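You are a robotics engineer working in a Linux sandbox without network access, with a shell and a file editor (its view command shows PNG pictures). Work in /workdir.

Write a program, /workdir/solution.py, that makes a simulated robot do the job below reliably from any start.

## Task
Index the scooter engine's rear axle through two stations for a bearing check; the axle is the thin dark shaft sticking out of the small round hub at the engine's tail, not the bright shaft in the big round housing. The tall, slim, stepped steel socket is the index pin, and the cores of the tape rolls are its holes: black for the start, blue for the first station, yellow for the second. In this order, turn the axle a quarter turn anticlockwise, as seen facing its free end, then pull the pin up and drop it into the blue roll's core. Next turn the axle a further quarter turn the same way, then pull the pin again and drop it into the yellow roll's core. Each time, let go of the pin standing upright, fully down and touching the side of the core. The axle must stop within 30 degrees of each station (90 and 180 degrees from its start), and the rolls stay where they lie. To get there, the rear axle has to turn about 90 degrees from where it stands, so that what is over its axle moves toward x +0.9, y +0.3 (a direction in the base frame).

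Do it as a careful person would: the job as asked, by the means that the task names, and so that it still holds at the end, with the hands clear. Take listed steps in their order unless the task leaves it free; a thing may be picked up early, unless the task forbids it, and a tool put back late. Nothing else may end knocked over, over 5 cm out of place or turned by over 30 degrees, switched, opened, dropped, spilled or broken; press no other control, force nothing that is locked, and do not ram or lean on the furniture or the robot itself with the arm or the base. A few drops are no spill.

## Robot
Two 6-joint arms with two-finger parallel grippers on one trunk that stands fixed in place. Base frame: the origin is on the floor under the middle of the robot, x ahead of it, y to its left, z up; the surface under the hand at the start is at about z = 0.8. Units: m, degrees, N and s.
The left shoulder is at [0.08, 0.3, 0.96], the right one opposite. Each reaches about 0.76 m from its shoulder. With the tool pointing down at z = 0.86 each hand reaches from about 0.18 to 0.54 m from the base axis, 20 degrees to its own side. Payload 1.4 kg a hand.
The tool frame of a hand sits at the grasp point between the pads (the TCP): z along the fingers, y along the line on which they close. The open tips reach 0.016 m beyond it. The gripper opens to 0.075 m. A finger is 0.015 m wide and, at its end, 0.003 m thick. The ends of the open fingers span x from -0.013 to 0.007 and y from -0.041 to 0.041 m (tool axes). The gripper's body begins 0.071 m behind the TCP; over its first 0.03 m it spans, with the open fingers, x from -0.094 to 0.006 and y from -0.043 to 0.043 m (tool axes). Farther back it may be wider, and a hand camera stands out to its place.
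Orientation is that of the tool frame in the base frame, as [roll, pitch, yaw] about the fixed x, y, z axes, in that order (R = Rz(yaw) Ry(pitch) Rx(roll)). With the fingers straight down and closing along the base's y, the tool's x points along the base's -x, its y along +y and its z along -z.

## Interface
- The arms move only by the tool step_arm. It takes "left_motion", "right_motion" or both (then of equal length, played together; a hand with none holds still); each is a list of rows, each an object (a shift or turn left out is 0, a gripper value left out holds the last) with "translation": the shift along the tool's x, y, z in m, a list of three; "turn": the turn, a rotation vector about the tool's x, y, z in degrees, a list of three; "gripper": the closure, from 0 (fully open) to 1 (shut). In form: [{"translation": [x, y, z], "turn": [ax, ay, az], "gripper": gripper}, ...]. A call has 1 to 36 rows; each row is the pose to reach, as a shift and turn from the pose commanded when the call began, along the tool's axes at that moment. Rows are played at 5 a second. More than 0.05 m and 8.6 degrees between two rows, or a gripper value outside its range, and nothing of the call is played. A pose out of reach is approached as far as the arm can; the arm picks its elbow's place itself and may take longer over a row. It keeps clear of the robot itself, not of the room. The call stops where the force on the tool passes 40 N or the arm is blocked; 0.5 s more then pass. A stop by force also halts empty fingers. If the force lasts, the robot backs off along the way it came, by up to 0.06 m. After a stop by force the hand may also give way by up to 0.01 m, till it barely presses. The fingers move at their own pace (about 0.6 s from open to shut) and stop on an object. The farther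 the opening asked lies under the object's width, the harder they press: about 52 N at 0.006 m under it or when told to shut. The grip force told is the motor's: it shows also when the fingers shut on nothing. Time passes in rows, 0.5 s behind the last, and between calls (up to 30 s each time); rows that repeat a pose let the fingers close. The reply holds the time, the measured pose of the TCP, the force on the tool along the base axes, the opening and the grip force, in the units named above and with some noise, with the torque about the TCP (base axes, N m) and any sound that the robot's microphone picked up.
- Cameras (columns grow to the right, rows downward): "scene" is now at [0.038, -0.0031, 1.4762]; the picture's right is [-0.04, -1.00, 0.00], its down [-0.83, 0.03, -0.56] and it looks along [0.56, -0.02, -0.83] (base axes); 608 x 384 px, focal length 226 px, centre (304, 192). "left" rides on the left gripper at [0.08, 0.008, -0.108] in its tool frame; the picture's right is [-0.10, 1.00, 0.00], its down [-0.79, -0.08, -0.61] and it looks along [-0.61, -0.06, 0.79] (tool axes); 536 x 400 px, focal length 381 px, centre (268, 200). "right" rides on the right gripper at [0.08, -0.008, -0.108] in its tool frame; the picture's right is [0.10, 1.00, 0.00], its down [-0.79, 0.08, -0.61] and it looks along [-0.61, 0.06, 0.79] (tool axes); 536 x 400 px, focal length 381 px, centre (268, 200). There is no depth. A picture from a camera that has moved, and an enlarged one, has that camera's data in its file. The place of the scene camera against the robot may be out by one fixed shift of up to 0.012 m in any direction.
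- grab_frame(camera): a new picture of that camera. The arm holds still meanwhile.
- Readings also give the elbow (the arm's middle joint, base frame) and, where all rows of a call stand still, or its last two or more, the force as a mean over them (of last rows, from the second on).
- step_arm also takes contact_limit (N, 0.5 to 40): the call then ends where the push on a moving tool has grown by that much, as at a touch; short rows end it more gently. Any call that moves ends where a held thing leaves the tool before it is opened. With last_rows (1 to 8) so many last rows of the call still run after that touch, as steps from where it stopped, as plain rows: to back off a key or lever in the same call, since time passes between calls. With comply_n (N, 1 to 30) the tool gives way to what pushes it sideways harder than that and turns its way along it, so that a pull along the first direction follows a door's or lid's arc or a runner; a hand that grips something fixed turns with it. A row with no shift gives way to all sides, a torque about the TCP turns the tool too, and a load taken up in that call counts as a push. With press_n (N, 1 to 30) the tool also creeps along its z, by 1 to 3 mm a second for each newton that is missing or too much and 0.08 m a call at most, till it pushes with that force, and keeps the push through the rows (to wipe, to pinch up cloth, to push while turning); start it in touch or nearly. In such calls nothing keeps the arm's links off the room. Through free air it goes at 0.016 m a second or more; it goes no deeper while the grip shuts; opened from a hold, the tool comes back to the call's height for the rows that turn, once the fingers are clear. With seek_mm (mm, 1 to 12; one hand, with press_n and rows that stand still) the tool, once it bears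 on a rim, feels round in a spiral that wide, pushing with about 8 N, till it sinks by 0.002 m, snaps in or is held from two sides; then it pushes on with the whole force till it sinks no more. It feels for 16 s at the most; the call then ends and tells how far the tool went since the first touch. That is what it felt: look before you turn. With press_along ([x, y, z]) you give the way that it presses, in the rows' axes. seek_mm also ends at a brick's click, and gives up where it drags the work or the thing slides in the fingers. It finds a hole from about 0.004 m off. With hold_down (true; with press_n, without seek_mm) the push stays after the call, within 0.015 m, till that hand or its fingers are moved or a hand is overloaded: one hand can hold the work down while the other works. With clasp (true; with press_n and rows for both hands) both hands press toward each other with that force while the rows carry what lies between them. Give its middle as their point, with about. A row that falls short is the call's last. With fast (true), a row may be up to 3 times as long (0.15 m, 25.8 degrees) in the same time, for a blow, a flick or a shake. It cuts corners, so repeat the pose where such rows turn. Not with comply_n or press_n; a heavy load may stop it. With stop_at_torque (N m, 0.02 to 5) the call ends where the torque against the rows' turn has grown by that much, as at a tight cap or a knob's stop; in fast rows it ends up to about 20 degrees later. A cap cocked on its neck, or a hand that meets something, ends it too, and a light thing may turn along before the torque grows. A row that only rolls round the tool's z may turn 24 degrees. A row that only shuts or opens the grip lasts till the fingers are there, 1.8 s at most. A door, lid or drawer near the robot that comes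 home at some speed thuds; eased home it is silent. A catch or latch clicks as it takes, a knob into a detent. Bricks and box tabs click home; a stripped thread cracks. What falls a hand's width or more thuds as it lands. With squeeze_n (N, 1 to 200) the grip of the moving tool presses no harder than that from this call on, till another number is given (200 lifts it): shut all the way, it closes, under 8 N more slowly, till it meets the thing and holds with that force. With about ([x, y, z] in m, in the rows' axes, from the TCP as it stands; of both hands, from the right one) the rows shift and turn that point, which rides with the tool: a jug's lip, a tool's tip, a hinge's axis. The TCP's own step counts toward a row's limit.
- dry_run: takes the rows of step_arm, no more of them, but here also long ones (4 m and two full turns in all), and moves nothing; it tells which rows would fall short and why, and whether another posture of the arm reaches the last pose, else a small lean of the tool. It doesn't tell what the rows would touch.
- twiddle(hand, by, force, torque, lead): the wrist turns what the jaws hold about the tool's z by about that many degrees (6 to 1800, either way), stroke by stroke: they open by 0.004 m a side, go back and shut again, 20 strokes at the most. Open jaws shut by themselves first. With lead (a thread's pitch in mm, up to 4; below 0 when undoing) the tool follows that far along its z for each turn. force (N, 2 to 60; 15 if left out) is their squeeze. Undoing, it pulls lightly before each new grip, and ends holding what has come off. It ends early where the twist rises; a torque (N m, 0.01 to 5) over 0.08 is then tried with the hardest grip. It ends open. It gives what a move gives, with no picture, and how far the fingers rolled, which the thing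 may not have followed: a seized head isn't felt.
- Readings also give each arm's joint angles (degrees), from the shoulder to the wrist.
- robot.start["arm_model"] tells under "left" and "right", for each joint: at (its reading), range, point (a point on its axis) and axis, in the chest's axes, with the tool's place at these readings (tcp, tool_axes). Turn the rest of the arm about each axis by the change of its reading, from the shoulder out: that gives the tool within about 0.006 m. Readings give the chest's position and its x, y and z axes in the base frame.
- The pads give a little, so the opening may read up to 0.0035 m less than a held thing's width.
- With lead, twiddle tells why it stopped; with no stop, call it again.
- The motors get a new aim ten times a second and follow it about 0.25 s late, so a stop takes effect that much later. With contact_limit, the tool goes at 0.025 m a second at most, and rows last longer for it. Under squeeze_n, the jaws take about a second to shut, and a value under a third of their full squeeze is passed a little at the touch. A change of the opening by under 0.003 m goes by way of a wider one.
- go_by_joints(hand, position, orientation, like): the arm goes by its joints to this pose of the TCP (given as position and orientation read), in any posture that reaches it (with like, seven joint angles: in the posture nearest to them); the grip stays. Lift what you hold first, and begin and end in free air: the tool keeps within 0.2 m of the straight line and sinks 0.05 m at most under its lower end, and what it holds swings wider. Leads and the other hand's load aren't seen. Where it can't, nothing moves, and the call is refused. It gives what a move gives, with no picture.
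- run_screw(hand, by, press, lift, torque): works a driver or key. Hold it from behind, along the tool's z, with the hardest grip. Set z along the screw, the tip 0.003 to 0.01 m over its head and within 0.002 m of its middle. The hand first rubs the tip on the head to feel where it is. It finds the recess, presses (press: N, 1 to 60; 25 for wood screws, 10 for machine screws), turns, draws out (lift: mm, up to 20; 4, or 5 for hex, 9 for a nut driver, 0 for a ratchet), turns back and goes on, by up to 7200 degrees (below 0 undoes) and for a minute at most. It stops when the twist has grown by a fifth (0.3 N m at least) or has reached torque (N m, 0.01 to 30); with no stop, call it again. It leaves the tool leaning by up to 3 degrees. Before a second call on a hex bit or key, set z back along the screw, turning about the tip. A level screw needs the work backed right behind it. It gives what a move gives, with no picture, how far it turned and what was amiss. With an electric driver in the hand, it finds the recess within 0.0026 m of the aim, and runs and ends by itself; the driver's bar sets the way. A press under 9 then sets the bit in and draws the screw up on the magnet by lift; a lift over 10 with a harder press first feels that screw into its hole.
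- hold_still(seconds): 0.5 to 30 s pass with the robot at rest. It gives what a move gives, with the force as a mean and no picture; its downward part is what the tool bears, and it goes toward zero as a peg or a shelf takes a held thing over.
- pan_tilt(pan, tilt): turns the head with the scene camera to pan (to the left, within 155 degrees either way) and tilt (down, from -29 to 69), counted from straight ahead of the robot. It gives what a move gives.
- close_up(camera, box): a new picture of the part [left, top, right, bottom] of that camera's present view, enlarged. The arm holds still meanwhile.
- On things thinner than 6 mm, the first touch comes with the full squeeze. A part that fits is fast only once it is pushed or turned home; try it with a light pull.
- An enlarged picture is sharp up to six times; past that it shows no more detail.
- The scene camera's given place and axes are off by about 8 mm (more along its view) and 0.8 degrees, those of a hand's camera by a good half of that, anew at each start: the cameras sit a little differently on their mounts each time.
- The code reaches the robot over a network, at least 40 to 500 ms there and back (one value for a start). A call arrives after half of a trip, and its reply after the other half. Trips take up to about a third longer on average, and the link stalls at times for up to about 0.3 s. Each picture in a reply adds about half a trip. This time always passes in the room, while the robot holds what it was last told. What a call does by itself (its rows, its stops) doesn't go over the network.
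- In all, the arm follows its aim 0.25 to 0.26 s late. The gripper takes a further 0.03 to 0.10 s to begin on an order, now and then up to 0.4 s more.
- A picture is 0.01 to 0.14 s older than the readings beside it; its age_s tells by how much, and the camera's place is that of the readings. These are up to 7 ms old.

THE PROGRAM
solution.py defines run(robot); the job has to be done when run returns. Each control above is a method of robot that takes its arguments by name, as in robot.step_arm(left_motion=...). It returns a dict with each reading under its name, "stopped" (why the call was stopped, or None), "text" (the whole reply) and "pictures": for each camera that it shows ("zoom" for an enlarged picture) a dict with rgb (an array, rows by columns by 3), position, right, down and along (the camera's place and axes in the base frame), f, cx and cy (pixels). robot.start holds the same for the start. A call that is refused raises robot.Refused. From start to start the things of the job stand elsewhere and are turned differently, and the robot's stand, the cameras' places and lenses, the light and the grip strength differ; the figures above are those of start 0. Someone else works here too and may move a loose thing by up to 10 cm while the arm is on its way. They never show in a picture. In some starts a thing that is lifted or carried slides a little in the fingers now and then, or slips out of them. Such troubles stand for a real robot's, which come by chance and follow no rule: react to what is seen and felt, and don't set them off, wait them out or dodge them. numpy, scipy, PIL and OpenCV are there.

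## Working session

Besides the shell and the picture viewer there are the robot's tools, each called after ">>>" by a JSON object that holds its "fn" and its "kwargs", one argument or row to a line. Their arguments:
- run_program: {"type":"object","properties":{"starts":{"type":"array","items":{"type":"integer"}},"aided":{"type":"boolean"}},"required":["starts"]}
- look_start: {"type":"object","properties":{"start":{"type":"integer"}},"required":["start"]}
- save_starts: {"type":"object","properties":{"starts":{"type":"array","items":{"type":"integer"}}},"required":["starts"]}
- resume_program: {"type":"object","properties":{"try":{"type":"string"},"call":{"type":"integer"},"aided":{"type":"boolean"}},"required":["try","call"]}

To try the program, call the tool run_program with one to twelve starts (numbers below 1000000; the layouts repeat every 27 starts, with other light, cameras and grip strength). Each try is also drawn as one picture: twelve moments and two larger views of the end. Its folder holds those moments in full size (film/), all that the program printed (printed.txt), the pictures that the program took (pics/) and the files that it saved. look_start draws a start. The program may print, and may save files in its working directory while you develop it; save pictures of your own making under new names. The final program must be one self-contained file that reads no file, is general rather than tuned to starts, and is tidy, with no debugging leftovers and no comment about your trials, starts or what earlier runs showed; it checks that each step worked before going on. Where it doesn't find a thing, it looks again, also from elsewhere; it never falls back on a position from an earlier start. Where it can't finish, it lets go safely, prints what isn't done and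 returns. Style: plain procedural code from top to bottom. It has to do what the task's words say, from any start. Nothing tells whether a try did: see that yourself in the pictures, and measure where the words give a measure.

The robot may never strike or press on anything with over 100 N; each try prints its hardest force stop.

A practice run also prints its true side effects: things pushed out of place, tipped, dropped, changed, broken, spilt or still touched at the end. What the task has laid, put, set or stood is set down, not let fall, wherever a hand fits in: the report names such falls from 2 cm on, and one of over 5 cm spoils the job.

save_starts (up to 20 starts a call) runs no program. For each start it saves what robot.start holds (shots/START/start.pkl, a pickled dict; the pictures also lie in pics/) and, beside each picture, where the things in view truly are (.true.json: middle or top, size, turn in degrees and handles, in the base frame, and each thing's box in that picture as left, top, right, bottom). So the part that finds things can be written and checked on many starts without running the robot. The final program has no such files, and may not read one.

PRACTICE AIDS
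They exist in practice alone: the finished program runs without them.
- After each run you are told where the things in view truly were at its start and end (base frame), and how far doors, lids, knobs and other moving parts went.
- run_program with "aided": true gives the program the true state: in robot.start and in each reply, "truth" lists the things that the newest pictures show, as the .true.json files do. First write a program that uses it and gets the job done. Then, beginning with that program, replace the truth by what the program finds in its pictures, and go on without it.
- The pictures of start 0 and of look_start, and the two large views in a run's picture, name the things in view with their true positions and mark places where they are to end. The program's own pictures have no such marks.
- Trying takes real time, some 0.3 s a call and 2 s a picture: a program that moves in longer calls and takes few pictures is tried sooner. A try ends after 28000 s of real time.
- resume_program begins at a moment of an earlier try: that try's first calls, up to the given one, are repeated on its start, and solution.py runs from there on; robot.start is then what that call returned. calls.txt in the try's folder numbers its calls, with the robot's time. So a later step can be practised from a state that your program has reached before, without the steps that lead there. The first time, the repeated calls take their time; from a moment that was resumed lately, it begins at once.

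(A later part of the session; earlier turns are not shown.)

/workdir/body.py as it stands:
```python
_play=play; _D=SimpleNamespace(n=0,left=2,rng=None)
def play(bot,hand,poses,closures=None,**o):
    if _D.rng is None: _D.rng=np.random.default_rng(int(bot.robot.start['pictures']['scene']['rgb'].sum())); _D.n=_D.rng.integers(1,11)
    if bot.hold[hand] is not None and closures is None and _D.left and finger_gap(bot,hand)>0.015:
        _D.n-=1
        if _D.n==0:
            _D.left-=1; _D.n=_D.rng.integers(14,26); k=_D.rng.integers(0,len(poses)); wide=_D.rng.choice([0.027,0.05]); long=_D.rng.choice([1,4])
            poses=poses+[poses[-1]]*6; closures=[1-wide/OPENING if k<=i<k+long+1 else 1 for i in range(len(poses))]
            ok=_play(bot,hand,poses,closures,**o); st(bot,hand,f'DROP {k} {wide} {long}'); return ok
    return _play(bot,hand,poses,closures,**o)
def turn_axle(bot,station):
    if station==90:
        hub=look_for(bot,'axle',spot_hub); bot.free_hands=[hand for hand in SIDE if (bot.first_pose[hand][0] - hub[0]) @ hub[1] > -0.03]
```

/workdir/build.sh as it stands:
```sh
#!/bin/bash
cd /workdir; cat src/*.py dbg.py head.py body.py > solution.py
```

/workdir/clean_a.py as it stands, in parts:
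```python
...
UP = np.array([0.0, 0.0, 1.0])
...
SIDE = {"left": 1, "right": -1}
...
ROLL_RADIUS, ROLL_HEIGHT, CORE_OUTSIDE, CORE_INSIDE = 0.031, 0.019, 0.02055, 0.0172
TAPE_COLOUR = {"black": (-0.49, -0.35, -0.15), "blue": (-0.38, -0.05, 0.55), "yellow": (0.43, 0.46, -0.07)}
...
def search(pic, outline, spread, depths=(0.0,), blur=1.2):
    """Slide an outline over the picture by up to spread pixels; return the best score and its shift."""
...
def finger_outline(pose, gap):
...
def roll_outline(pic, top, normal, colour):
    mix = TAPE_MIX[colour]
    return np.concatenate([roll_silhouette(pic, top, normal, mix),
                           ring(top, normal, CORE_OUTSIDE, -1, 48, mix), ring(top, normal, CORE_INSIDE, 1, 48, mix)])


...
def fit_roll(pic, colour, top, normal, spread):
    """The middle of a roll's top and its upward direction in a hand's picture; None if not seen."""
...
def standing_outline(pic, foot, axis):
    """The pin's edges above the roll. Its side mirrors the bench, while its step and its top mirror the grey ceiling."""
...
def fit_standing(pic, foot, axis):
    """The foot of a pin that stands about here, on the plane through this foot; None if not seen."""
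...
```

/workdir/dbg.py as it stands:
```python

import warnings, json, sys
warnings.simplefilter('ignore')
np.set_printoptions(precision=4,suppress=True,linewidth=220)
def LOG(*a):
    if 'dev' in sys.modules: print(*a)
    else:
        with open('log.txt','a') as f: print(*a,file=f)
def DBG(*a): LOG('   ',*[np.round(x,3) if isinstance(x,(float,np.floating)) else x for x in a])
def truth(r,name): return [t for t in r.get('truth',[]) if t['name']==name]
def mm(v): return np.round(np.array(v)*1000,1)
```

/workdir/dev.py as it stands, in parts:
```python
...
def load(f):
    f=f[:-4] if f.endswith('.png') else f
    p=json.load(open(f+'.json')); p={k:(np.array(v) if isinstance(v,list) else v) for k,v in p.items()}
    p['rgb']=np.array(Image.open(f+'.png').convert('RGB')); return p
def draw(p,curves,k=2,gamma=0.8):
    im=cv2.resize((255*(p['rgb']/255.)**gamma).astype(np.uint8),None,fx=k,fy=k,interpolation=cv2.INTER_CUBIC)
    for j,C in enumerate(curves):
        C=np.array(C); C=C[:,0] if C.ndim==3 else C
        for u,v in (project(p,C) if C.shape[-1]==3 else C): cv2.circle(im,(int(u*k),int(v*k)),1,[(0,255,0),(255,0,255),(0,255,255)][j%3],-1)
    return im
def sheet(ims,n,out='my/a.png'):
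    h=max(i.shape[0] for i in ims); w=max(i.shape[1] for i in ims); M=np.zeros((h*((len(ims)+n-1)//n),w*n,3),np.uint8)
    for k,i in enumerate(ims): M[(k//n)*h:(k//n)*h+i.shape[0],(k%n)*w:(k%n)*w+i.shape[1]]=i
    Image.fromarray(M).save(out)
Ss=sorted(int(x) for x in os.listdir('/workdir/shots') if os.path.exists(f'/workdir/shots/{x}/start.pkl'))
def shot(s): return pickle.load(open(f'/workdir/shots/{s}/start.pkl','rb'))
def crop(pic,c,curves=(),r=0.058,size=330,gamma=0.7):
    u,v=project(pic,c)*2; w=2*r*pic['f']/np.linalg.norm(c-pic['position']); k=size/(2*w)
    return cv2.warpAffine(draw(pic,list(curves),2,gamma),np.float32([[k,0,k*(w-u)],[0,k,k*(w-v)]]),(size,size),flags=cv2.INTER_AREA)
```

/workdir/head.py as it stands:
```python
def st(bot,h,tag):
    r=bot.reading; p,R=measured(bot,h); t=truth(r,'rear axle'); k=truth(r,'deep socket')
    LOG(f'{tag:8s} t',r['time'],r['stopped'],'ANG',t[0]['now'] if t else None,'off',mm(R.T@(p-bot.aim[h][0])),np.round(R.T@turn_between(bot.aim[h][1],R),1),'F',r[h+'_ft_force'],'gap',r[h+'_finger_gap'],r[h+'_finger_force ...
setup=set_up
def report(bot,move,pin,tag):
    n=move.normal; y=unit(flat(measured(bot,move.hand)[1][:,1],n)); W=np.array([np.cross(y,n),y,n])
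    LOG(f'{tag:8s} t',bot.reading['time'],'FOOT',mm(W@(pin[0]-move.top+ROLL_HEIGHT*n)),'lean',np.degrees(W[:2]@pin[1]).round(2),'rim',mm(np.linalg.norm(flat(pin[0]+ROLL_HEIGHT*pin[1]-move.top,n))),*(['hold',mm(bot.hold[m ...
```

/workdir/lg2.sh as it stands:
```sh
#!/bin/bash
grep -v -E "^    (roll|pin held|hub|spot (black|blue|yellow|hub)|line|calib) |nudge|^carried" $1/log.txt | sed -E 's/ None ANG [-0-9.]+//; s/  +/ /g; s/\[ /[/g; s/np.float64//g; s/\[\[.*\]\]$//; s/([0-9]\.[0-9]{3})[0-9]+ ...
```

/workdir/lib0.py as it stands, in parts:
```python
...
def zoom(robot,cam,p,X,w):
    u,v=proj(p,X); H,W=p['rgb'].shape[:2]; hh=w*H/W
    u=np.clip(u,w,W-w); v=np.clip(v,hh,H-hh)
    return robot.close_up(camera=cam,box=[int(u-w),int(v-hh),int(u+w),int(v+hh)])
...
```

```bash
cd /workdir && : > body.py && ./build.sh && cat > t44.py <<'EOF'
from dev import *
run=sys.argv[1]; lo,hi,step=[int(x) for x in sys.argv[2:5]]
fs=[f for f in sorted(glob.glob(f'runs/{run}/pics/*.png')) if json.load(open(f[:-4]+'.json'))['position'][2]<1.3]
print(len(fs)); ims=[]
for f in fs[lo:hi:step]:
    p=load(f); im=cv2.resize((255*(p['rgb']/255.)**0.8).astype(np.uint8),(268,200),interpolation=cv2.INTER_AREA)
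    cv2.putText(im,os.path.basename(f)[:3],(2,14),0,0.5,(255,255,0),1); ims.append(im)
sheet(ims,6)
EOF
python3 t44.py 032_start133 30 200 4; head -c 600 runs/032_start133/pics/100_zoom.json
```

```text
114
{"position": [0.3462, 0.1966, 0.9171], "right": [0.4543, 0.8907, 0.0155], "down": [0.4368, -0.238, 0.8675], "along": [0.7764, -0.3874, -0.4971], "f": 451.2, "cx": 273.3, "cy": 192.9, "age_s": 0.085}
```

>>> {"fn": "run_program", "kwargs": {
  "starts": [124,129,133],
  "aided": true
}}

```text
start 124: the program ran to its end; ended at 297 s after 254 calls; force stops 0; side effects: none; picture: runs/033_start124/film.png
truly, at the start (base frame, m): rear axle middle [0.708, -0.137, 0.909], turned to 0.0 degrees (shut 0.0, open 360.0); deep socket middle [0.4, 0.2, 0.84], turned -90.0 degrees; insulating tape middle [0.334, 0.114, 0.809], turned 37.0 degrees; insulating tape middle [0.378, -0.024, 0.809], turned 180.0 degrees; lighter flint wheel middle [0.276, -0.487, 0.865], turned to -0.0 degrees (shut 0.0, open 360.0); lighter gas key middle [0.271, -0.489, 0.859], slid to -0.0 (shut 0.0, open 0.003); lighter middle [0.279, -0.487, 0.834], turned -165.0 degrees; engine spark plug middle [0.354, -0.346, 1.173], turned to 0.0 degrees (shut 0.0, open 360.0); centre stand middle [0.362, -0.306, 0.905], turned to -0.0 degrees (shut 85.0, open 0.0); crankcase bolt middle [0.406, -0.283, 1.082], turned -161.0 degrees; insulating tape middle [0.4, 0.2, 0.809], turned -90.0 degrees; clear box lid middle [0.331, -0.653, 0.854], turned to 69.0 degrees (shut 0.0, open 170.0); ratchet middle [0.388, -0.572, 0.811], turned 129.0 degrees; crankcase bolt middle [0.452, -0.257, 1.145], turned -161.0 degrees; clear plastic box middle [0.313, -0.67, 0.811], turned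 132.0 degrees; crankshaft middle [0.464, -0.228, 1.063], turned to 0.0 degrees (shut 0.0, open 360.0)
truly, at the end (base frame, m): rear axle middle [0.707, -0.135, 0.909], turned to 171.5 degrees (shut 0.0, open 360.0); deep socket middle [0.376, -0.022, 0.84], turned -123.0 degrees; insulating tape middle [0.333, 0.117, 0.809], turned 37.0 degrees; insulating tape middle [0.373, -0.027, 0.809], turned 176.0 degrees; lighter flint wheel middle [0.276, -0.487, 0.865], turned to -0.0 degrees (shut 0.0, open 360.0); lighter gas key middle [0.271, -0.489, 0.859], slid to -0.0 (shut 0.0, open 0.003); centre stand middle [0.362, -0.305, 0.905], turned to -0.0 degrees (shut 85.0, open 0.0); engine spark plug middle [0.355, -0.345, 1.173], turned to -0.0 degrees (shut 0.0, open 360.0); lighter middle [0.279, -0.487, 0.834], turned -165.0 degrees; crankcase bolt middle [0.406, -0.282, 1.082], turned -160.0 degrees; crankshaft middle [0.463, -0.227, 1.063], turned to 0.0 degrees (shut 0.0, open 360.0); crankcase bolt middle [0.452, -0.256, 1.145], turned -160.0 degrees; insulating tape middle [0.398, 0.201, 0.809], turned -90.0 degrees; long string of old sealant middle [0.454, -0.303, 0.802]; ratchet middle [0.388, -0.572, 0.811], turned 129.0 degrees; short string of old sealant middle [0.461, -0.298, 0.802]
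truly, parts that move: rear axle turns from 0 (shut) to 360 (open) degrees: 0 at the start, 0 to 172 on the way, 171.5 at the end; lighter flint wheel turns from 0 (shut) to 360 (open) degrees: -0 at the start, -0 to -0 on the way, -0 at the end; lighter gas key slides from 0 (shut) to 3 (open) mm: -0 at the start, -0 to -0 on the way, -0 at the end; engine spark plug turns from 0 (shut) to 360 (open) degrees: 0 at the start, 0 to 0 on the way, -0 at the end; centre stand turns from 85 (shut) to 0 (open) degrees: -0 at the start, -0 to -0 on the way, -0 at the end; clear box lid turns from 0 (shut) to 170 (open) degrees: 69 at the start, 69 to 69 on the way, 69 at the end; crankshaft turns from 0 (shut) to 360 (open) degrees: 0 at the start, 0 to 0 on the way, 0 at the end; ratchet reversing lever turns from -25 (shut) to 25 (open) degrees: 25 at the start, 25 to 25 on the way, 25 at the end
Done.

start 129: the program ran to its end; ended at 361 s after 249 calls; force stops 0; side effects: none; picture: runs/033_start129/film.png
truly, at the start (base frame, m): rear axle middle [0.708, -0.087, 0.909], turned to 0.0 degrees (shut 0.0, open 360.0); deep socket middle [0.4, 0.25, 0.84], turned -90.0 degrees; insulating tape middle [0.415, 0.073, 0.809], turned 166.0 degrees; insulating tape middle [0.288, 0.068, 0.809], turned -49.0 degrees; lighter flint wheel middle [0.276, -0.437, 0.865], turned to -0.0 degrees (shut 0.0, open 360.0); lighter gas key middle [0.271, -0.439, 0.859], slid to -0.0 (shut 0.0, open 0.003); lighter middle [0.279, -0.437, 0.834], turned -165.0 degrees; engine spark plug middle [0.354, -0.296, 1.173], turned to 0.0 degrees (shut 0.0, open 360.0); insulating tape middle [0.4, 0.25, 0.809], turned -90.0 degrees; clear box lid middle [0.331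, -0.603, 0.854], turned to 69.0 degrees (shut 0.0, open 170.0); centre stand middle [0.362, -0.256, 0.905], turned to -0.0 degrees (shut 85.0, open 0.0); ratchet middle [0.388, -0.522, 0.811], turned 129.0 degrees; crankcase bolt middle [0.406, -0.233, 1.082], turned -161.0 degrees; clear plastic box middle [0.313, -0.62, 0.811], turned 132.0 degrees; ratchet socket middle [0.447, -0.565, 0.811], turned to 0.0 degrees (shut 0.0, open 360.0); crankcase bolt middle [0.452, -0.207, 1.145], turned -161.0 degrees
truly, at the end (base frame, m): rear axle middle [0.708, -0.087, 0.909], turned to 178.1 degrees (shut 0.0, open 360.0); deep socket middle [0.291, 0.07, 0.84], turned -123.0 degrees; insulating tape middle [0.409, 0.076, 0.809], turned 164.0 degrees; insulating tape middle [0.286, 0.067, 0.809], turned -49.0 degrees; lighter flint wheel middle [0.276, -0.437, 0.865], turned to -0.0 degrees (shut 0.0, open 360.0); lighter gas key middle [0.271, -0.439, 0.859], slid to -0.0 (shut 0.0, open 0.003); lighter middle [0.279, -0.437, 0.834], turned -165.0 degrees; centre stand middle [0.362, -0.256, 0.905], turned to -0.0 degrees (shut 85.0, open 0.0); engine spark plug middle [0.354, -0.296, 1.173], turned to 0.0 degrees (shut 0.0, open 360.0); crankcase bolt middle [0.406, -0.233, 1.082], turned -161.0 degrees; insulating tape middle [0.398, 0.25, 0.809], turned -90.0 degrees; clear box lid middle [0.331, -0.603, 0.854], turned to 69.0 degrees (shut 0.0, open 170.0); ratchet middle [0.388, -0.522, 0.811], turned 129.0 degrees; crankcase bolt middle [0.452, -0.207, 1.145], turned -161.0 degrees; crankshaft middle [0.464, -0.178, 1.063], turned to 0.0 degrees (shut 0.0, open 360.0); clear plastic box middle [0.313, -0.62, 0.811], turned 132.0 degrees
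truly, parts that move: rear axle turns from 0 (shut) to 360 (open) degrees: 0 at the start, 0 to 178.1 on the way, 178.1 at the end; lighter flint wheel turns from 0 (shut) to 360 (open) degrees: -0 at the start, -0 to -0 on the way, -0 at the end; lighter gas key slides from 0 (shut) to 3 (open) mm: -0 at the start, -0 to -0 on the way, -0 at the end; engine spark plug turns from 0 (shut) to 360 (open) degrees: 0 at the start, 0 to 0 on the way, 0 at the end; clear box lid turns from 0 (shut) to 170 (open) degrees: 69 at the start, 69 to 69 on the way, 69 at the end; centre stand turns from 85 (shut) to 0 (open) degrees: -0 at the start, -0 to -0 on the way, -0 at the end; ratchet socket turns from 0 (shut) to 360 (open) degrees: 0 at the start, 0 to 0 on the way, 0 at the end; crankshaft turns from 0 (shut) to 360 (open) degrees: 0 at the start, 0 to 0 on the way, 0 at the end
Trouble: the pin has slid too far in the fingers
Done.

start 133: the program ran to its end; ended at 446 s after 271 calls; force stops 0; side effects: none; picture: runs/033_start133/film.png
truly, at the start (base frame, m): rear axle middle [0.758, -0.187, 0.909], turned to 0.0 degrees (shut 0.0, open 360.0); deep socket middle [0.45, 0.15, 0.84], turned -90.0 degrees; insulating tape middle [0.358, 0.145, 0.809], turned 63.0 degrees; insulating tape middle [0.345, -0.085, 0.809], turned -74.0 degrees; centre stand middle [0.412, -0.356, 0.905], turned to -0.0 degrees (shut 85.0, open 0.0); insulating tape middle [0.45, 0.15, 0.809], turned -90.0 degrees; long string of old sealant middle [0.504, -0.353, 0.802]; short string of old sealant middle [0.511, -0.348, 0.802]; grey hose middle [0.584, -0.108, 0.844]; water pump pliers middle [0.631, -0.334, 0.809], turned -90.0 degrees; grease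 brush middle [0.63, 0.24, 0.808], turned 2.0 degrees; gearbox cover middle [0.597, 0.439, 0.807], turned -86.0 degrees; pliers handle middle [0.628, -0.318, 0.81], turned to -0.0 degrees (shut -3.0, open 28.0); piston middle [0.67, 0.29, 0.823], turned -70.0 degrees; crankcase bolt middle [0.555, -0.291, 1.102], turned -161.0 degrees; crankcase bolt middle [0.502, -0.307, 1.145], turned -161.0 degrees
truly, at the end (base frame, m): rear axle middle [0.758, -0.187, 0.909], turned to 176.9 degrees (shut 0.0, open 360.0); deep socket middle [0.349, -0.084, 0.84], turned -123.0 degrees; insulating tape middle [0.355, 0.147, 0.809], turned 63.0 degrees; insulating tape middle [0.344, -0.086, 0.809], turned -72.0 degrees; centre stand middle [0.412, -0.356, 0.905], turned to -0.0 degrees (shut 85.0, open 0.0); lighter flint wheel middle [0.326, -0.537, 0.865], turned to -0.0 degrees (shut 0.0, open 360.0); lighter gas key middle [0.321, -0.539, 0.859], slid to -0.0 (shut 0.0, open 0.003); engine spark plug middle [0.404, -0.396, 1.173], turned to 0.0 degrees (shut 0.0, open 360.0); crankcase bolt middle [0.456, -0.333, 1.082], turned -161.0 degrees; lighter middle [0.329, -0.537, 0.834], turned -165.0 degrees; crankshaft middle [0.514, -0.278, 1.063], turned to 0.0 degrees (shut 0.0, open 360.0); crankcase bolt middle [0.502, -0.307, 1.145], turned -161.0 degrees; long string of old sealant middle [0.504, -0.353, 0.802]; short string of old sealant middle [0.511, -0.348, 0.802]; crankcase bolt middle [0.539, -0.296, 1.154], turned -161.0 degrees; crankcase bolt middle [0.555, -0.291, 1.102], turned -161.0 degrees
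truly, parts that move: rear axle turns from 0 (shut) to 360 (open) degrees: 0 at the start, 0 to 176.9 on the way, 176.9 at the end; centre stand turns from 85 (shut) to 0 (open) degrees: -0 at the start, -0 to -0 on the way, -0 at the end; pliers handle turns from -3 (shut) to 28 (open) degrees: -0 at the start, -0 to -0 on the way, -0 at the end; engine spark plug turns from 0 (shut) to 360 (open) degrees: 0 at the start, 0 to 0 on the way, 0 at the end; crankshaft turns from 0 (shut) to 360 (open) degrees: 0 at the start, 0 to 0 on the way, 0 at the end; lighter flint wheel turns from 0 (shut) to 360 (open) degrees: -0 at the start, -0 to -0 on the way, -0 at the end; lighter gas key slides from 0 (shut) to 3 (open) mm: -0 at the start, -0 to -0 on the way, -0 at the end
Trouble: the pin does not stand in the blue roll
Done.
```

View /workdir/my/a.png

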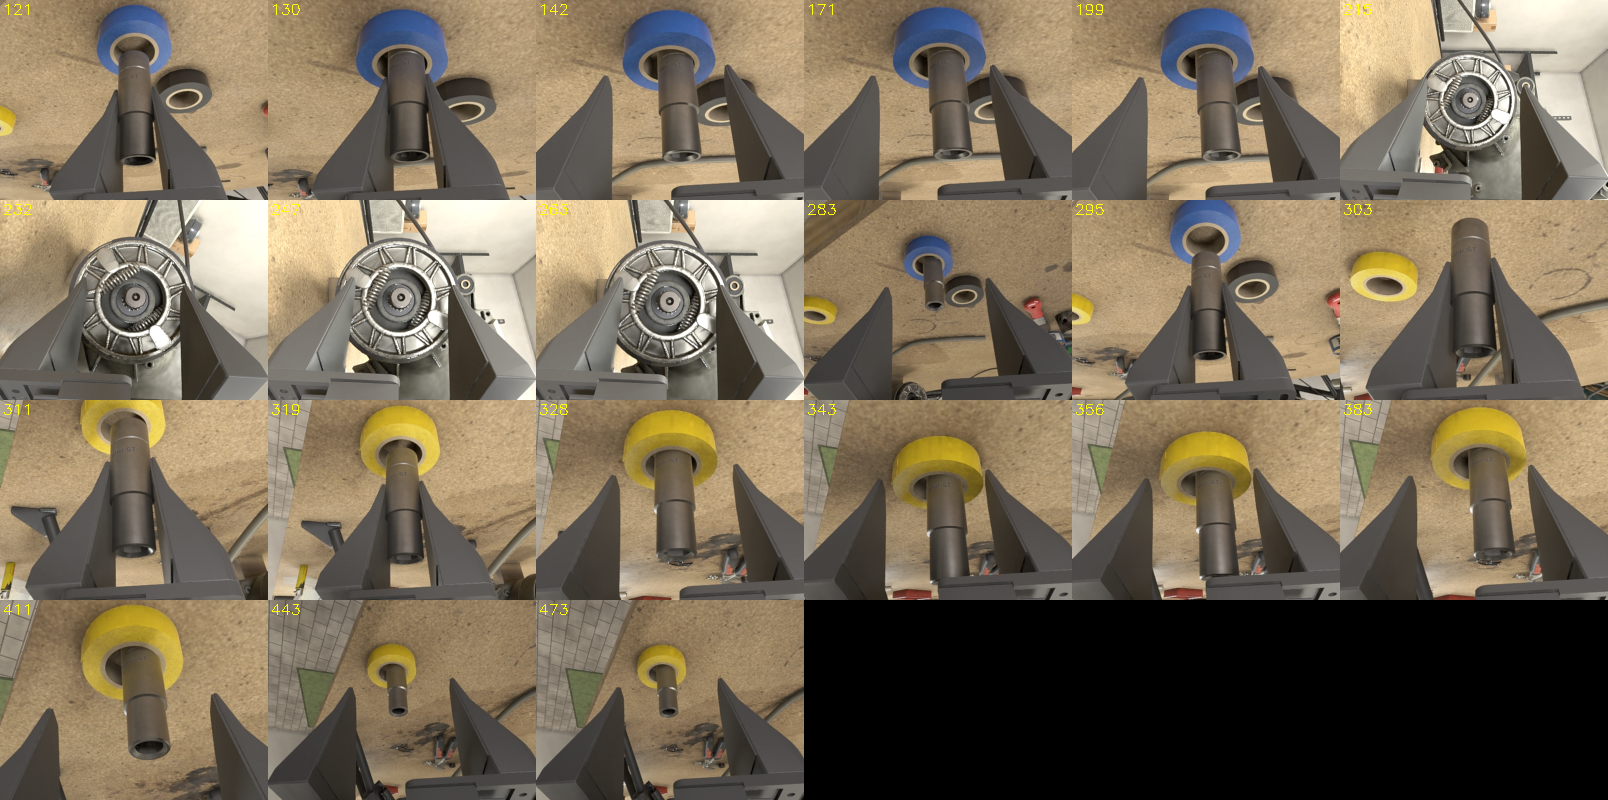

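```bash
cd /workdir && for s in 133 129 124; do echo == $s; grep -E "pin standing|^stands|TROUBLE|^pushed|    play|    move|^down" runs/033_start$s/log.txt | sed -E 's/np.float64//g; s/  +/ /g; s/ None ANG.* gap / gap /; s/\[ /[/g' | cut -c1-130 | awk '/pin standing/{q=$4; next} {print (q!=""?"q"q" ":"") $0; q=""}'; done | head -110
```

```text
== 133
 move left 20 72.666 49.239
q0.581 stands t 130.3 FOOT [0.4 -0. 0. ] lean [-0. 0.] rim 0.4
q0.568 stands t 133.3 FOOT [1. 0.1 -0. ] lean [-0. 0.] rim 1.0
q0.547 stands t 136.8 FOOT [1.1 0. 0. ] lean [-0. -0.] rim 1.1
down t 170.6 gap 0.0235 56.0 [0.36, 0.15, 0.84] 0 [[0.358, 0.145], [0.345, -0.085], [0.447, 0.151]]
q0.554 stands t 176.2 FOOT [-0.7 5.1 -0. ] lean [0. 0.] rim 5.1
q0.514 stands t 179.7 FOOT [-0.1 5.2 0. ] lean [0. -0.] rim 5.2
q0.351 TROUBLE the pin does not stand in the blue roll
 move left 20 49.197 49.197
q0.48 stands t 225.0 FOOT [-1.1 5. -0. ] lean [-0. 0.] rim 5.1
q0.5 stands t 228.0 FOOT [-0.3 5. 0. ] lean [-0. -0.] rim 5.0
q0.385 stands t 230.6 FOOT [-0.2 5.1 -0. ] lean [-0. 0.] rim 5.1
 play 0 gap 67.3 clear 2.4 tip 10.8
pushed t 238.0 gap 0.0748 0.0 [0.359, 0.149, 0.84] 0 [[0.356, 0.144], [0.345, -0.085], [0.447, 0.151]]
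q0.432 stands t 238.0 FOOT [1. 5.5 -0. ] lean [-0. -0.] rim 5.6
 move left 20 48.995 53.27
q0.554 stands t 361.9 FOOT [-0.1 5.4 -0. ] lean [-0. 0.] rim 5.4
q0.554 stands t 364.9 FOOT [0.5 5.6 0. ] lean [-0. 0.] rim 5.6
q0.5 stands t 368.3 FOOT [0.6 5.6 0. ] lean [-0. -0.] rim 5.6
q0.514 stands t 370.4 FOOT [0.7 5.5 -0. ] lean [-0. -0.] rim 5.6
down t 415.6 gap 0.0235 56.1 [0.349, -0.082, 0.841] 3 [[0.355, 0.147], [0.345, -0.085], [0.447, 0.151]]
q0.595 stands t 421.3 FOOT [2.9 4.3 0. ] lean [-0. 0.] rim 5.2
q0.52 stands t 426.7 FOOT [2.4 4.5 0. ] lean [0. 0.] rim 5.1
q0.459 stands t 429.2 FOOT [3. 4.5 0. ] lean [0. -0.] rim 5.4
 play 0 gap 63.7 clear 4.2 tip 10.2
pushed t 436.8 gap 0.0751 0.1 [0.349, -0.084, 0.84] 0 [[0.355, 0.147], [0.344, -0.086], [0.447, 0.151]]
q0.473 stands t 436.8 FOOT [1.9 5. 0. ] lean [-0. -0.] rim 5.4
== 129
 move left 20 49.985 71.272
q0.628 stands t 99.8 FOOT [0.1 0. -0. ] lean [-0. -0.] rim 0.1
q0.635 stands t 103.4 FOOT [0.7 -0. 0. ] lean [0. -0.] rim 0.7
q0.635 stands t 105.2 FOOT [0.5 0. 0. ] lean [-0. 0.] rim 0.5
down t 135.1 gap 0.023 58.3 [0.416, 0.079, 0.841] 0 [[0.415, 0.073], [0.288, 0.068], [0.398, 0.25]]
q0.595 stands t 140.0 FOOT [-1.4 4.9 0. ] lean [0. 0.] rim 5.1
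q0.635 stands t 144.1 FOOT [-1.1 4.8 -0. ] lean [-0. -0.] rim 5.0
q0.52 stands t 147.4 FOOT [-1. 4.9 -0. ] lean [-0. 0.] rim 5.0
 play 0.1 gap 62.7 clear 4.5 tip 8.7
pushed t 154.1 gap 0.0749 0.0 [0.416, 0.079, 0.84] 0 [[0.414, 0.073], [0.288, 0.068], [0.398, 0.25]]
q0.486 stands t 154.1 FOOT [-0.6 5.1 0. ] lean [-0. 0.] rim 5.2
 move left 20 70.938 45.841
q0.682 stands t 250.6 FOOT [-1.3 5.2 0. ] lean [-0. -0.] rim 5.4
q0.561 stands t 253.2 FOOT [-1. 5.1 0. ] lean [0. 0.] rim 5.2
q0.561 stands t 254.8 FOOT [-1. 5.2 0. ] lean [0. -0.] rim 5.3
TROUBLE the pin has slid too far in the fingers
 move left 20 70.465 45.841
q0.73 stands t 302.7 FOOT [0.6 -4.6 -0. ] lean [-0. -0.] rim 4.6
q0.608 stands t 305.1 FOOT [1. -4.7 -0. ] lean [0. -0.] rim 4.8
q0.635 stands t 306.8 FOOT [1.2 -4.6 0. ] lean [0. -0.] rim 4.8
down t 336.1 gap 0.023 57.4 [0.29, 0.071, 0.84] 1 [[0.409, 0.076], [0.288, 0.068], [0.398, 0.25]]
q0.608 stands t 341.1 FOOT [1.3 3.7 0. ] lean [0. -0.] rim 3.9
q0.608 stands t 343.8 FOOT [1.4 3.8 0. ] lean [-0. -0.] rim 4.0
q0.642 stands t 345.6 FOOT [1.3 3.7 -0. ] lean [-0. 0.] rim 3.9
 play 1.3 gap 62.0 clear 3.8 tip 11.4
pushed t 352.8 gap 0.0749 0.0 [0.291, 0.07, 0.84] 0 [[0.409, 0.076], [0.286, 0.067], [0.398, 0.25]]
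q0.568 stands t 352.8 FOOT [1.5 5.3 0. ] lean [-0. -0.] rim 5.5
== 124
 move left 20 58.721 51.955
q0.574 stands t 96.3 FOOT [0.4 -0.1 0. ] lean [-0. 0.] rim 0.4
q0.601 stands t 98.4 FOOT [0.9 0.1 -0. ] lean [-0. -0.] rim 0.9
q0.588 stands t 99.5 FOOT [0.9 0.2 0. ] lean [0. 0.] rim 1.0
down t 120.4 gap 0.0232 50.1 [0.337, 0.118, 0.84] 0 [[0.334, 0.114], [0.378, -0.024], [0.398, 0.201]]
q0.541 stands t 124.7 FOOT [0.6 4.8 0. ] lean [-0. -0.] rim 4.8
q0.5 stands t 126.8 FOOT [0.8 4.8 -0. ] lean [0. -0.] rim 4.9
q0.392 stands t 128.9 FOOT [0.6 4.7 -0. ] lean [-0. -0.] rim 4.8
 play 0.3 gap 65.9 clear 2.7 tip 9.0
pushed t 134.9 gap 0.0748 0.0 [0.337, 0.118, 0.84] 0 [[0.334, 0.114], [0.378, -0.024], [0.398, 0.201]]
q0.473 stands t 134.9 FOOT [1.2 5. 0. ] lean [0. 0.] rim 5.2
 move left 20 52.012 58.266
q0.622 stands t 223.8 FOOT [0.3 5.1 -0. ] lean [-0. -0.] rim 5.1
q0.453 stands t 225.7 FOOT [0.4 5. -0. ] lean [0. -0.] rim 5.0
q0.5 stands t 226.9 FOOT [0.9 5. 0. ] lean [0. -0.] rim 5.1
down t 249.7 gap 0.0232 50.2 [0.377, -0.02, 0.84] 2 [[0.333, 0.117], [0.378, -0.024], [0.398, 0.201]]
q0.568 stands t 253.8 FOOT [-1.8 1.9 0. ] lean [-0. 0.] rim 2.6
q0.52 stands t 257.2 FOOT [-2.1 2.1 -0. ] lean [-0. -0.] rim 2.9
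q0.459 stands t 260.4 FOOT [-1.9 2.1 -0. ] lean [-0. 0.] rim 2.8
 play 2.7 gap 62.5 clear 2.1 tip 9.1
pushed t 267.7 gap 0.075 0.1 [0.377, -0.021, 0.84] 0 [[0.333, 0.117], [0.375, -0.025], [0.398, 0.201]]
q0.378 stands t 267.7 FOOT [-1.1 4.3 -0. ] lean [-0. 0.] rim 4.5
q0.392 stands t 267.7 FOOT [-0. 4.3 0. ] lean [-0. -0.] rim 4.3
 play 0.8 gap 62.0 clear 5.2 tip 10.1
pushed t 275.2 gap 0.075 0.0 [0.377, -0.021, 0.84] 0 [[0.333, 0.117], [0.375, -0.025], [0.398, 0.201]]
q0.459 stands t 275.2 FOOT [-0.9 4.5 0. ] lean [0. 0.] rim 4.6
q0.426 stands t 276.4 FOOT [0. 4.5 0. ] lean [0. -0.] rim 4.5
 play 0.6 gap 62.8 clear 4.0 tip 10.2
pushed t 282.5 gap 0.0746 0.0 [0.376, -0.022, 0.84] 0 [[0.333, 0.117], [0.373, -0.026], [0.398, 0.201]]
q0.412 stands t 282.5 FOOT [0.5 4.8 -0. ] lean [0. 0.] rim 4.8
q0.405 stands t 282.5 FOOT [0.5 4.7 -0. ] lean [-0. 0.] rim 4.8
 play 0.3 gap 62.6 clear 4.3 tip 8.3
pushed t 289.5 gap 0.075 0.1 [0.376, -0.022, 0.84] 0 [[0.333, 0.117], [0.373, -0.027], [0.398, 0.201]]
q0.392 stands t 289.5 FOOT [-0.1 5.1 0. ] lean [0. 0.] rim 5.1
```

```bash
cd /workdir && cat > t45.py <<'EOF'
from dev import *
import dev
ims=[]
ROLL={'blue':[.357,.146,.819],'yellow':[.34,-.088,.819]}
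for n,c in ((142,'blue'),(171,'blue'),(343,'yellow'),(356,'yellow'),(383,'yellow'),(411,'yellow')):
    pic=load(glob.glob(f'runs/032_start133/pics/{n}_*.png')[0])
    r=fit_roll(pic,c,np.array(ROLL[c]),UP,0.05); r=fit_roll(pic,c,*r,0.014); top,nrm=r
    dev.DBG=lambda *a: (print(*a), setattr(dev,'last',a))
    f=fit_standing(pic,top-ROLL_HEIGHT*nrm,nrm); foot=np.array(dev.last[3])/1000
    print(n,mm(foot-top+ROLL_HEIGHT*nrm))
    ims.append(draw(pic,[standing_outline(pic,foot,nrm),roll_outline(pic,top,nrm,c)],2)[:, 260:900])
sheet([cv2.resize(i,None,fx=0.8,fy=0.8,interpolation=cv2.INTER_AREA) for i in ims],3)
EOF
python3 t45.py | cut -c1-150
```

```text
    roll blue 0.635 0.743 [360.7 132.2 825. ] [-1.7  2.1] tape [-0.7  -0.36  0.24] blue
    roll blue 0.658 0.743 [360.7 132.2 825. ] [-1.7  2.1] tape [-0.7  -0.36  0.24] blue
pin standing 0 0.4594594594594595 [365.7 134.3 806.1] [-1.7  2.1]
142 [4.4 2.8 0. ]
roll blue 0.62585294 0.75 [360.5 132.1 825.1] [-1.8  2.2] tape [-0.71 -0.36  0.26] blue
roll blue 0.6564227 0.75 [360.6 132.1 825.1] [-1.8  2.2] tape [-0.71 -0.36  0.26] blue
pin standing 0 0.47297297297297297 [366.  134.  806.1] [-1.8  2.2]
171 [4.9 2.6 0. ]
roll yellow 0.4919094 0.6323529411764706 [ 338.4 -106.   828.6] [-0.4  4.3] tape [ 0.29  0.22 -0.48] yellow
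roll yellow 0.551339 0.6323529411764706 [ 338.4 -106.1  828.5] [-0.4  4.3] tape [ 0.29  0.22 -0.48] yellow
pin standing 0 0.4391891891891892 [ 340.8 -103.   809.3] [-0.4  4.3]
343 [ 2.3  4.5 -0.3]
roll yellow 0.4874456 0.6544117647058824 [ 333.4 -108.6  828.4] [-0.3  4.3] tape [ 0.3   0.26 -0.4 ] yellow
roll yellow 0.5445343 0.6544117647058824 [ 333.4 -108.6  828.4] [-0.3  4.3] tape [ 0.3   0.26 -0.4 ] yellow
pin standing 0 0.46621621621621623 [ 337.4 -107.   809.3] [-0.3  4.3]
356 [ 3.9  3.  -0.2]
roll yellow 0.51592344 0.6911764705882353 [ 334.2 -108.6  828.3] [-0.5  4.5] tape [ 0.3   0.28 -0.35] yellow
roll yellow 0.57380784 0.6911764705882353 [ 334.2 -108.6  828.3] [-0.5  4.5] tape [ 0.3   0.28 -0.35] yellow
pin standing 0 0.5 [ 338.5 -107.1  809.1] [-0.5  4.5]
383 [ 4.1  3.  -0.2]
roll yellow 0.552876 0.6544117647058824 [ 331.2 -112.7  828.9] [-0.1  4.4] tape [ 0.37  0.34 -0.35] yellow
roll yellow 0.61326617 0.6544117647058824 [ 331.2 -112.7  829. ] [-0.1  4.4] tape [ 0.37  0.34 -0.35] yellow
pin standing 0 0.6081081081081081 [ 335.3 -111.4  809.8] [-0.1  4.4]
411 [ 4.1  2.8 -0.2]
```

View /workdir/my/a.png

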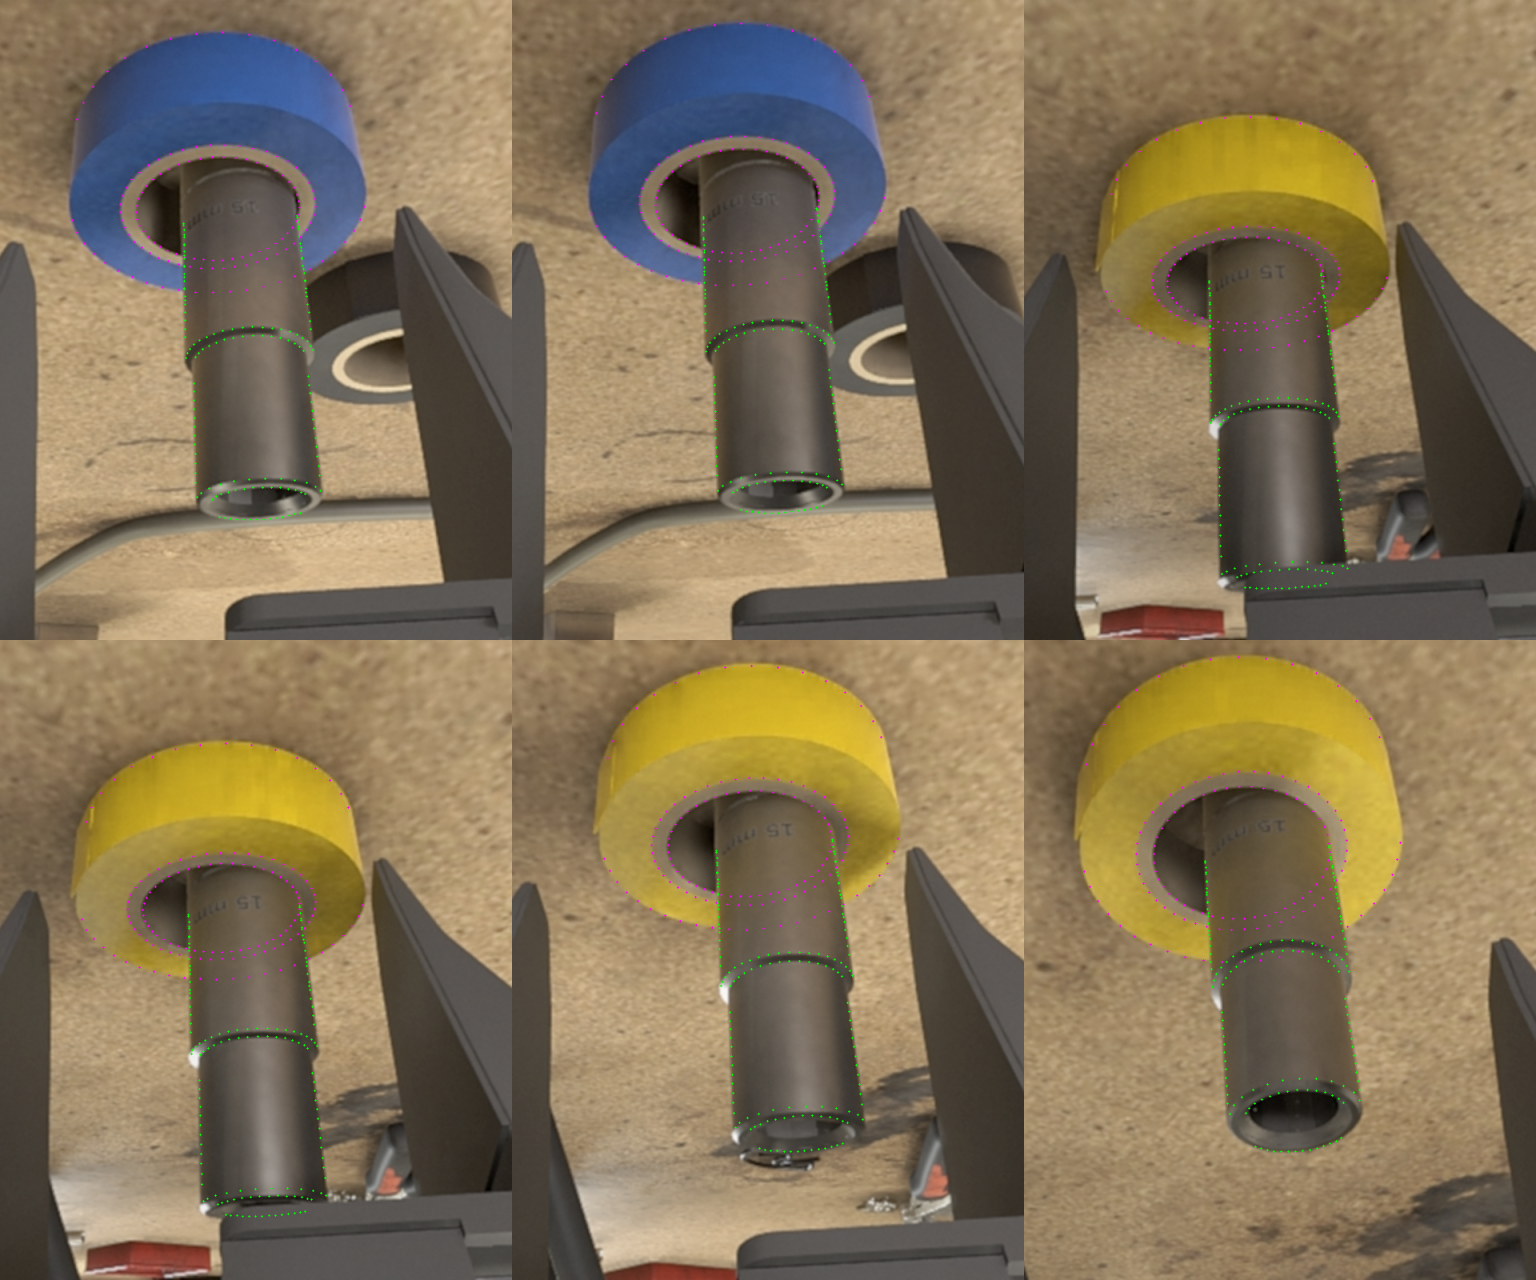

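```bash
cd /workdir && nproc && cat > t46.py <<'EOF'
from dev import *
import dev
from multiprocessing import Pool
dev.DBG=lambda *a: None
MOUNT={}
S=shot(Ss[0])
for h in SIDE:
    p=S['pictures'][h]; axes=Rotation.from_euler('xyz',S[h+'_orientation'],degrees=True).as_matrix(); pl=np.array(S[h+'_position'])
    MOUNT[h]=((np.array(p['position'])-pl)@axes, axes.T@np.c_[p['right'],p['down'],p['along']])
def one(f):
    j=json.load(open(f[:-4]+'.json'))
    if j['position'][2]>1.1 or j['along'][2]>-0.2 or j['f']>900: return None
    pic=load(f); best=[]
    for h in SIDE:
        axes=np.c_[pic['right'],pic['down'],pic['along']]@MOUNT[h][1].T; place=pic['position']-axes@MOUNT[h][0]
        best+=[(search(pic,finger_outline((place,axes),g),14,(-0.005,0,0.005))[0],g,h,place,axes) for g in (0.075,0.023)]
    s,g,h,place,axes=max(best,key=lambda b:b[0])
    if axes[2,2]>-0.7: return None
    guess=place+0.015*axes[:,2]; guess[2]=0.819
    for c in TAPE_COLOUR:
        r=fit_roll(pic,c,guess,UP,0.05)
        if r is not None:
            r=fit_roll(pic,c,*r,0.014)
            if r is not None: return dict(f=f,gap=g,hand=h,pose=(place,axes),colour=c,top=r[0],normal=r[1])
if __name__=='__main__':
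    fs=sorted(f for r in sys.argv[2:] for f in glob.glob(f'runs/{r}_start*/pics/*zoom.png'))
    with Pool() as P: D=[d for d in P.map(one,fs,8) if d]
    pickle.dump(D,open(sys.argv[1],'wb')); print(len(fs),len(D),sum(d['gap']>0.05 for d in D))
EOF
export OMP_NUM_THREADS=1 OPENBLAS_NUM_THREADS=1; time python3 t46.py my/D1.pkl 023 025 032 033
```

```text
2
Still running in the background as job /tmp/bash_jobs.1000/f8146ce52915 (pid 7639).
```

```bash
cd /workdir && grep -B14 -A12 "TROUBLE" runs/033_start129/log.txt | grep -v "    roll" | sed -E 's/np.float64//g; s/  +/ /g; s/ None ANG [-0-9.]+//; s/\[ /[/g' | cut -c1-190; python3 t44.py 032_start124 60 200 3
```

```text
 pin standing 0 0.682 [420.3 79.4 799.2] [-0.2 -1.5]
stands t 250.6 FOOT [-1.3 5.2 0. ] lean [-0. -0.] rim 5.4
 pin standing 0 0.561 [419.2 76.1 799.7] [-0.2 -1.4]
stands t 253.2 FOOT [-1. 5.1 0. ] lean [0. 0.] rim 5.2
 pin standing 0 0.561 [419.1 76.3 800.1] [-0.2 -1.5]
stands t 254.8 FOOT [-1. 5.2 0. ] lean [0. -0.] rim 5.3
closed t 258.4 off [-0.6 1.7 0.2] [0.2 -0.4 0.1] F [-1.0, 0.0, 0.3] gap 0.023 58.0 [0.416, 0.079, 0.84] 0 [[0.415, 0.074], [0.288, 0.068], [0.398, 0.25]]
 pin held 0.505 -35.1 [414.2 73.3 801.4] [0.6 -1.9]
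held t 260.2 FOOT [-1.6 -2.8 0.7] lean [1.01 0.42] rim 3.0 hold [25.8 0. 76.2] [-19.5 0. ]
TROUBLE the pin has slid too far in the fingers
lower 886.5 881.5 [3.1, -0.7, -1.3]
lower 883.0 880.1 [2.3, -1.7, -0.7]
lower 879.5 879.7 [4.5, -2.7, 2.0]
lower 876.0 879.6 [5.3, -3.0, 5.3]
open t 269.1 off [0.2 0.3 -0.1] [0.1 0.1 -0.1] F [0.0, -0.3, -0.1] gap 0.0749 0.0 [0.411, 0.072, 0.84] 0 [[0.413, 0.076], [0.288, 0.068], [0.398, 0.25]]
 spot black [0.64 0.47 0.819] 0.168 [0.55 0.86 1.02]
 spot black [0.395 0.25 0.819] 0.818 [0.09 0.78 1.27]
 spot blue [0.41 0.08 0.819] 0.652 [0.73 0.14 1.22]
 spot yellow [0.29 0.07 0.819] 0.695 [1.16 1.07 0.15]
 spot pin 
 [394.1 251.4 819. ] 0.041 [381.9 248.5 841.8] [-0.27 0.18 0.94] 
 [410.4 78.8 819. ] 0.182 [410.3 75. 840.7] [-0.07 -0.01 1. ] 
94
```

View /workdir/my/a.png

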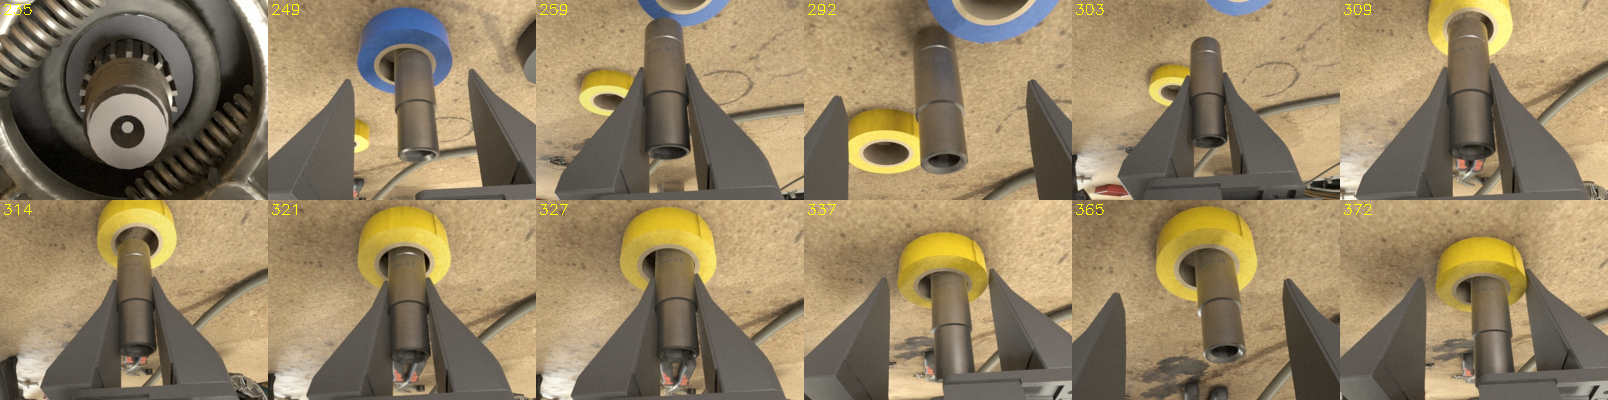

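```bash
cd /workdir && cat runs/032_start124/calls.txt | awk '{printf "%s:%s:%s ", $1,$2,substr($4,1,4)}' | cut -c3600-6000; echo; ls runs/032_start124/pics | grep png | tr '\n' ' ' | sed 's/.png//g' | cut -c1100-
```

```text
los 254:306.6:clos 255:308.1:grab 256:309.3:clos 257:314.0:step 258:314.1:clos 259:317.8:step 260:317.9:clos 261:321.6:step 262:322.4:step 263:322.5:clos 264:325.0:step 265:326.0:step 266:326.1:clos 267:330.9:step 268:332.3:step 269:333.1:step 270:333.2:clos 271:334.6:step 272:334.7:clos 273:336.1:step 274:336.2:clos 275:337.6:step 276:337.6:clos 277:337.9:grab 278:339.3:step 279:339.4:clos 280:340.6:step 281:340.7:clos 282:341.7:step 283:341.8:clos 284:342.9:step 285:343.0:clos 286:344.2:step 287:344.4:clos 288:345.4:step 289:345.5:clos 290:346.6:step 291:346.7:clos 292:347.8:step 293:347.9:clos 294:349.0:step 295:352.0:step 296:352.2:clos 297:353.4:step 298:354.2:step 299:354.3:clos 300:355.9:step 301:356.7:step 302:357.8:step 303:357.8:clos 304:362.8:step 305:364.1:step 306:364.1:clos 307:366.2:step 308:371.2:step 309:371.3:grab 310:372.5:clos 311:372.6:clos 312:372.8:grab 313:374.0:clos 314:374.2:grab 315:375.3:clos 316:375.5:grab 317:380.4:clos 318:381.6:clos 319:382.5:clos 320:383.7:clos 321:385.3:clos 322:386.8:clos 323:388.4:clos 324:389.8:clos 325:391.1:grab 326:392.4:clos 327:397.5:step 328:397.6:grab 329:399.5:step 330:399.6:clos 331:401.6:step 332:401.6:clos 333:403.2:step 334:403.3:clos 335:407.8:step 336:408.8:step 337:408.9:clos 338:411.1:step 339:416.1:step 

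09_zoom 310_left 312_zoom 314_zoom 316_zoom 319_zoom 321_zoom 323_zoom 325_zoom 327_zoom 330_zoom 333_zoom 337_zoom 341_zoom 344_scene 345_zoom 346_zoom 347_scene 348_zoom 349_scene 350_zoom 351_scene 352_zoom 353_zoom 354_zoom 355_zoom 356_zoom 357_zoom 358_zoom 359_zoom 360_scene 361_zoom 363_left 365_zoom 367_zoom 369_zoom 372_zoom 
```

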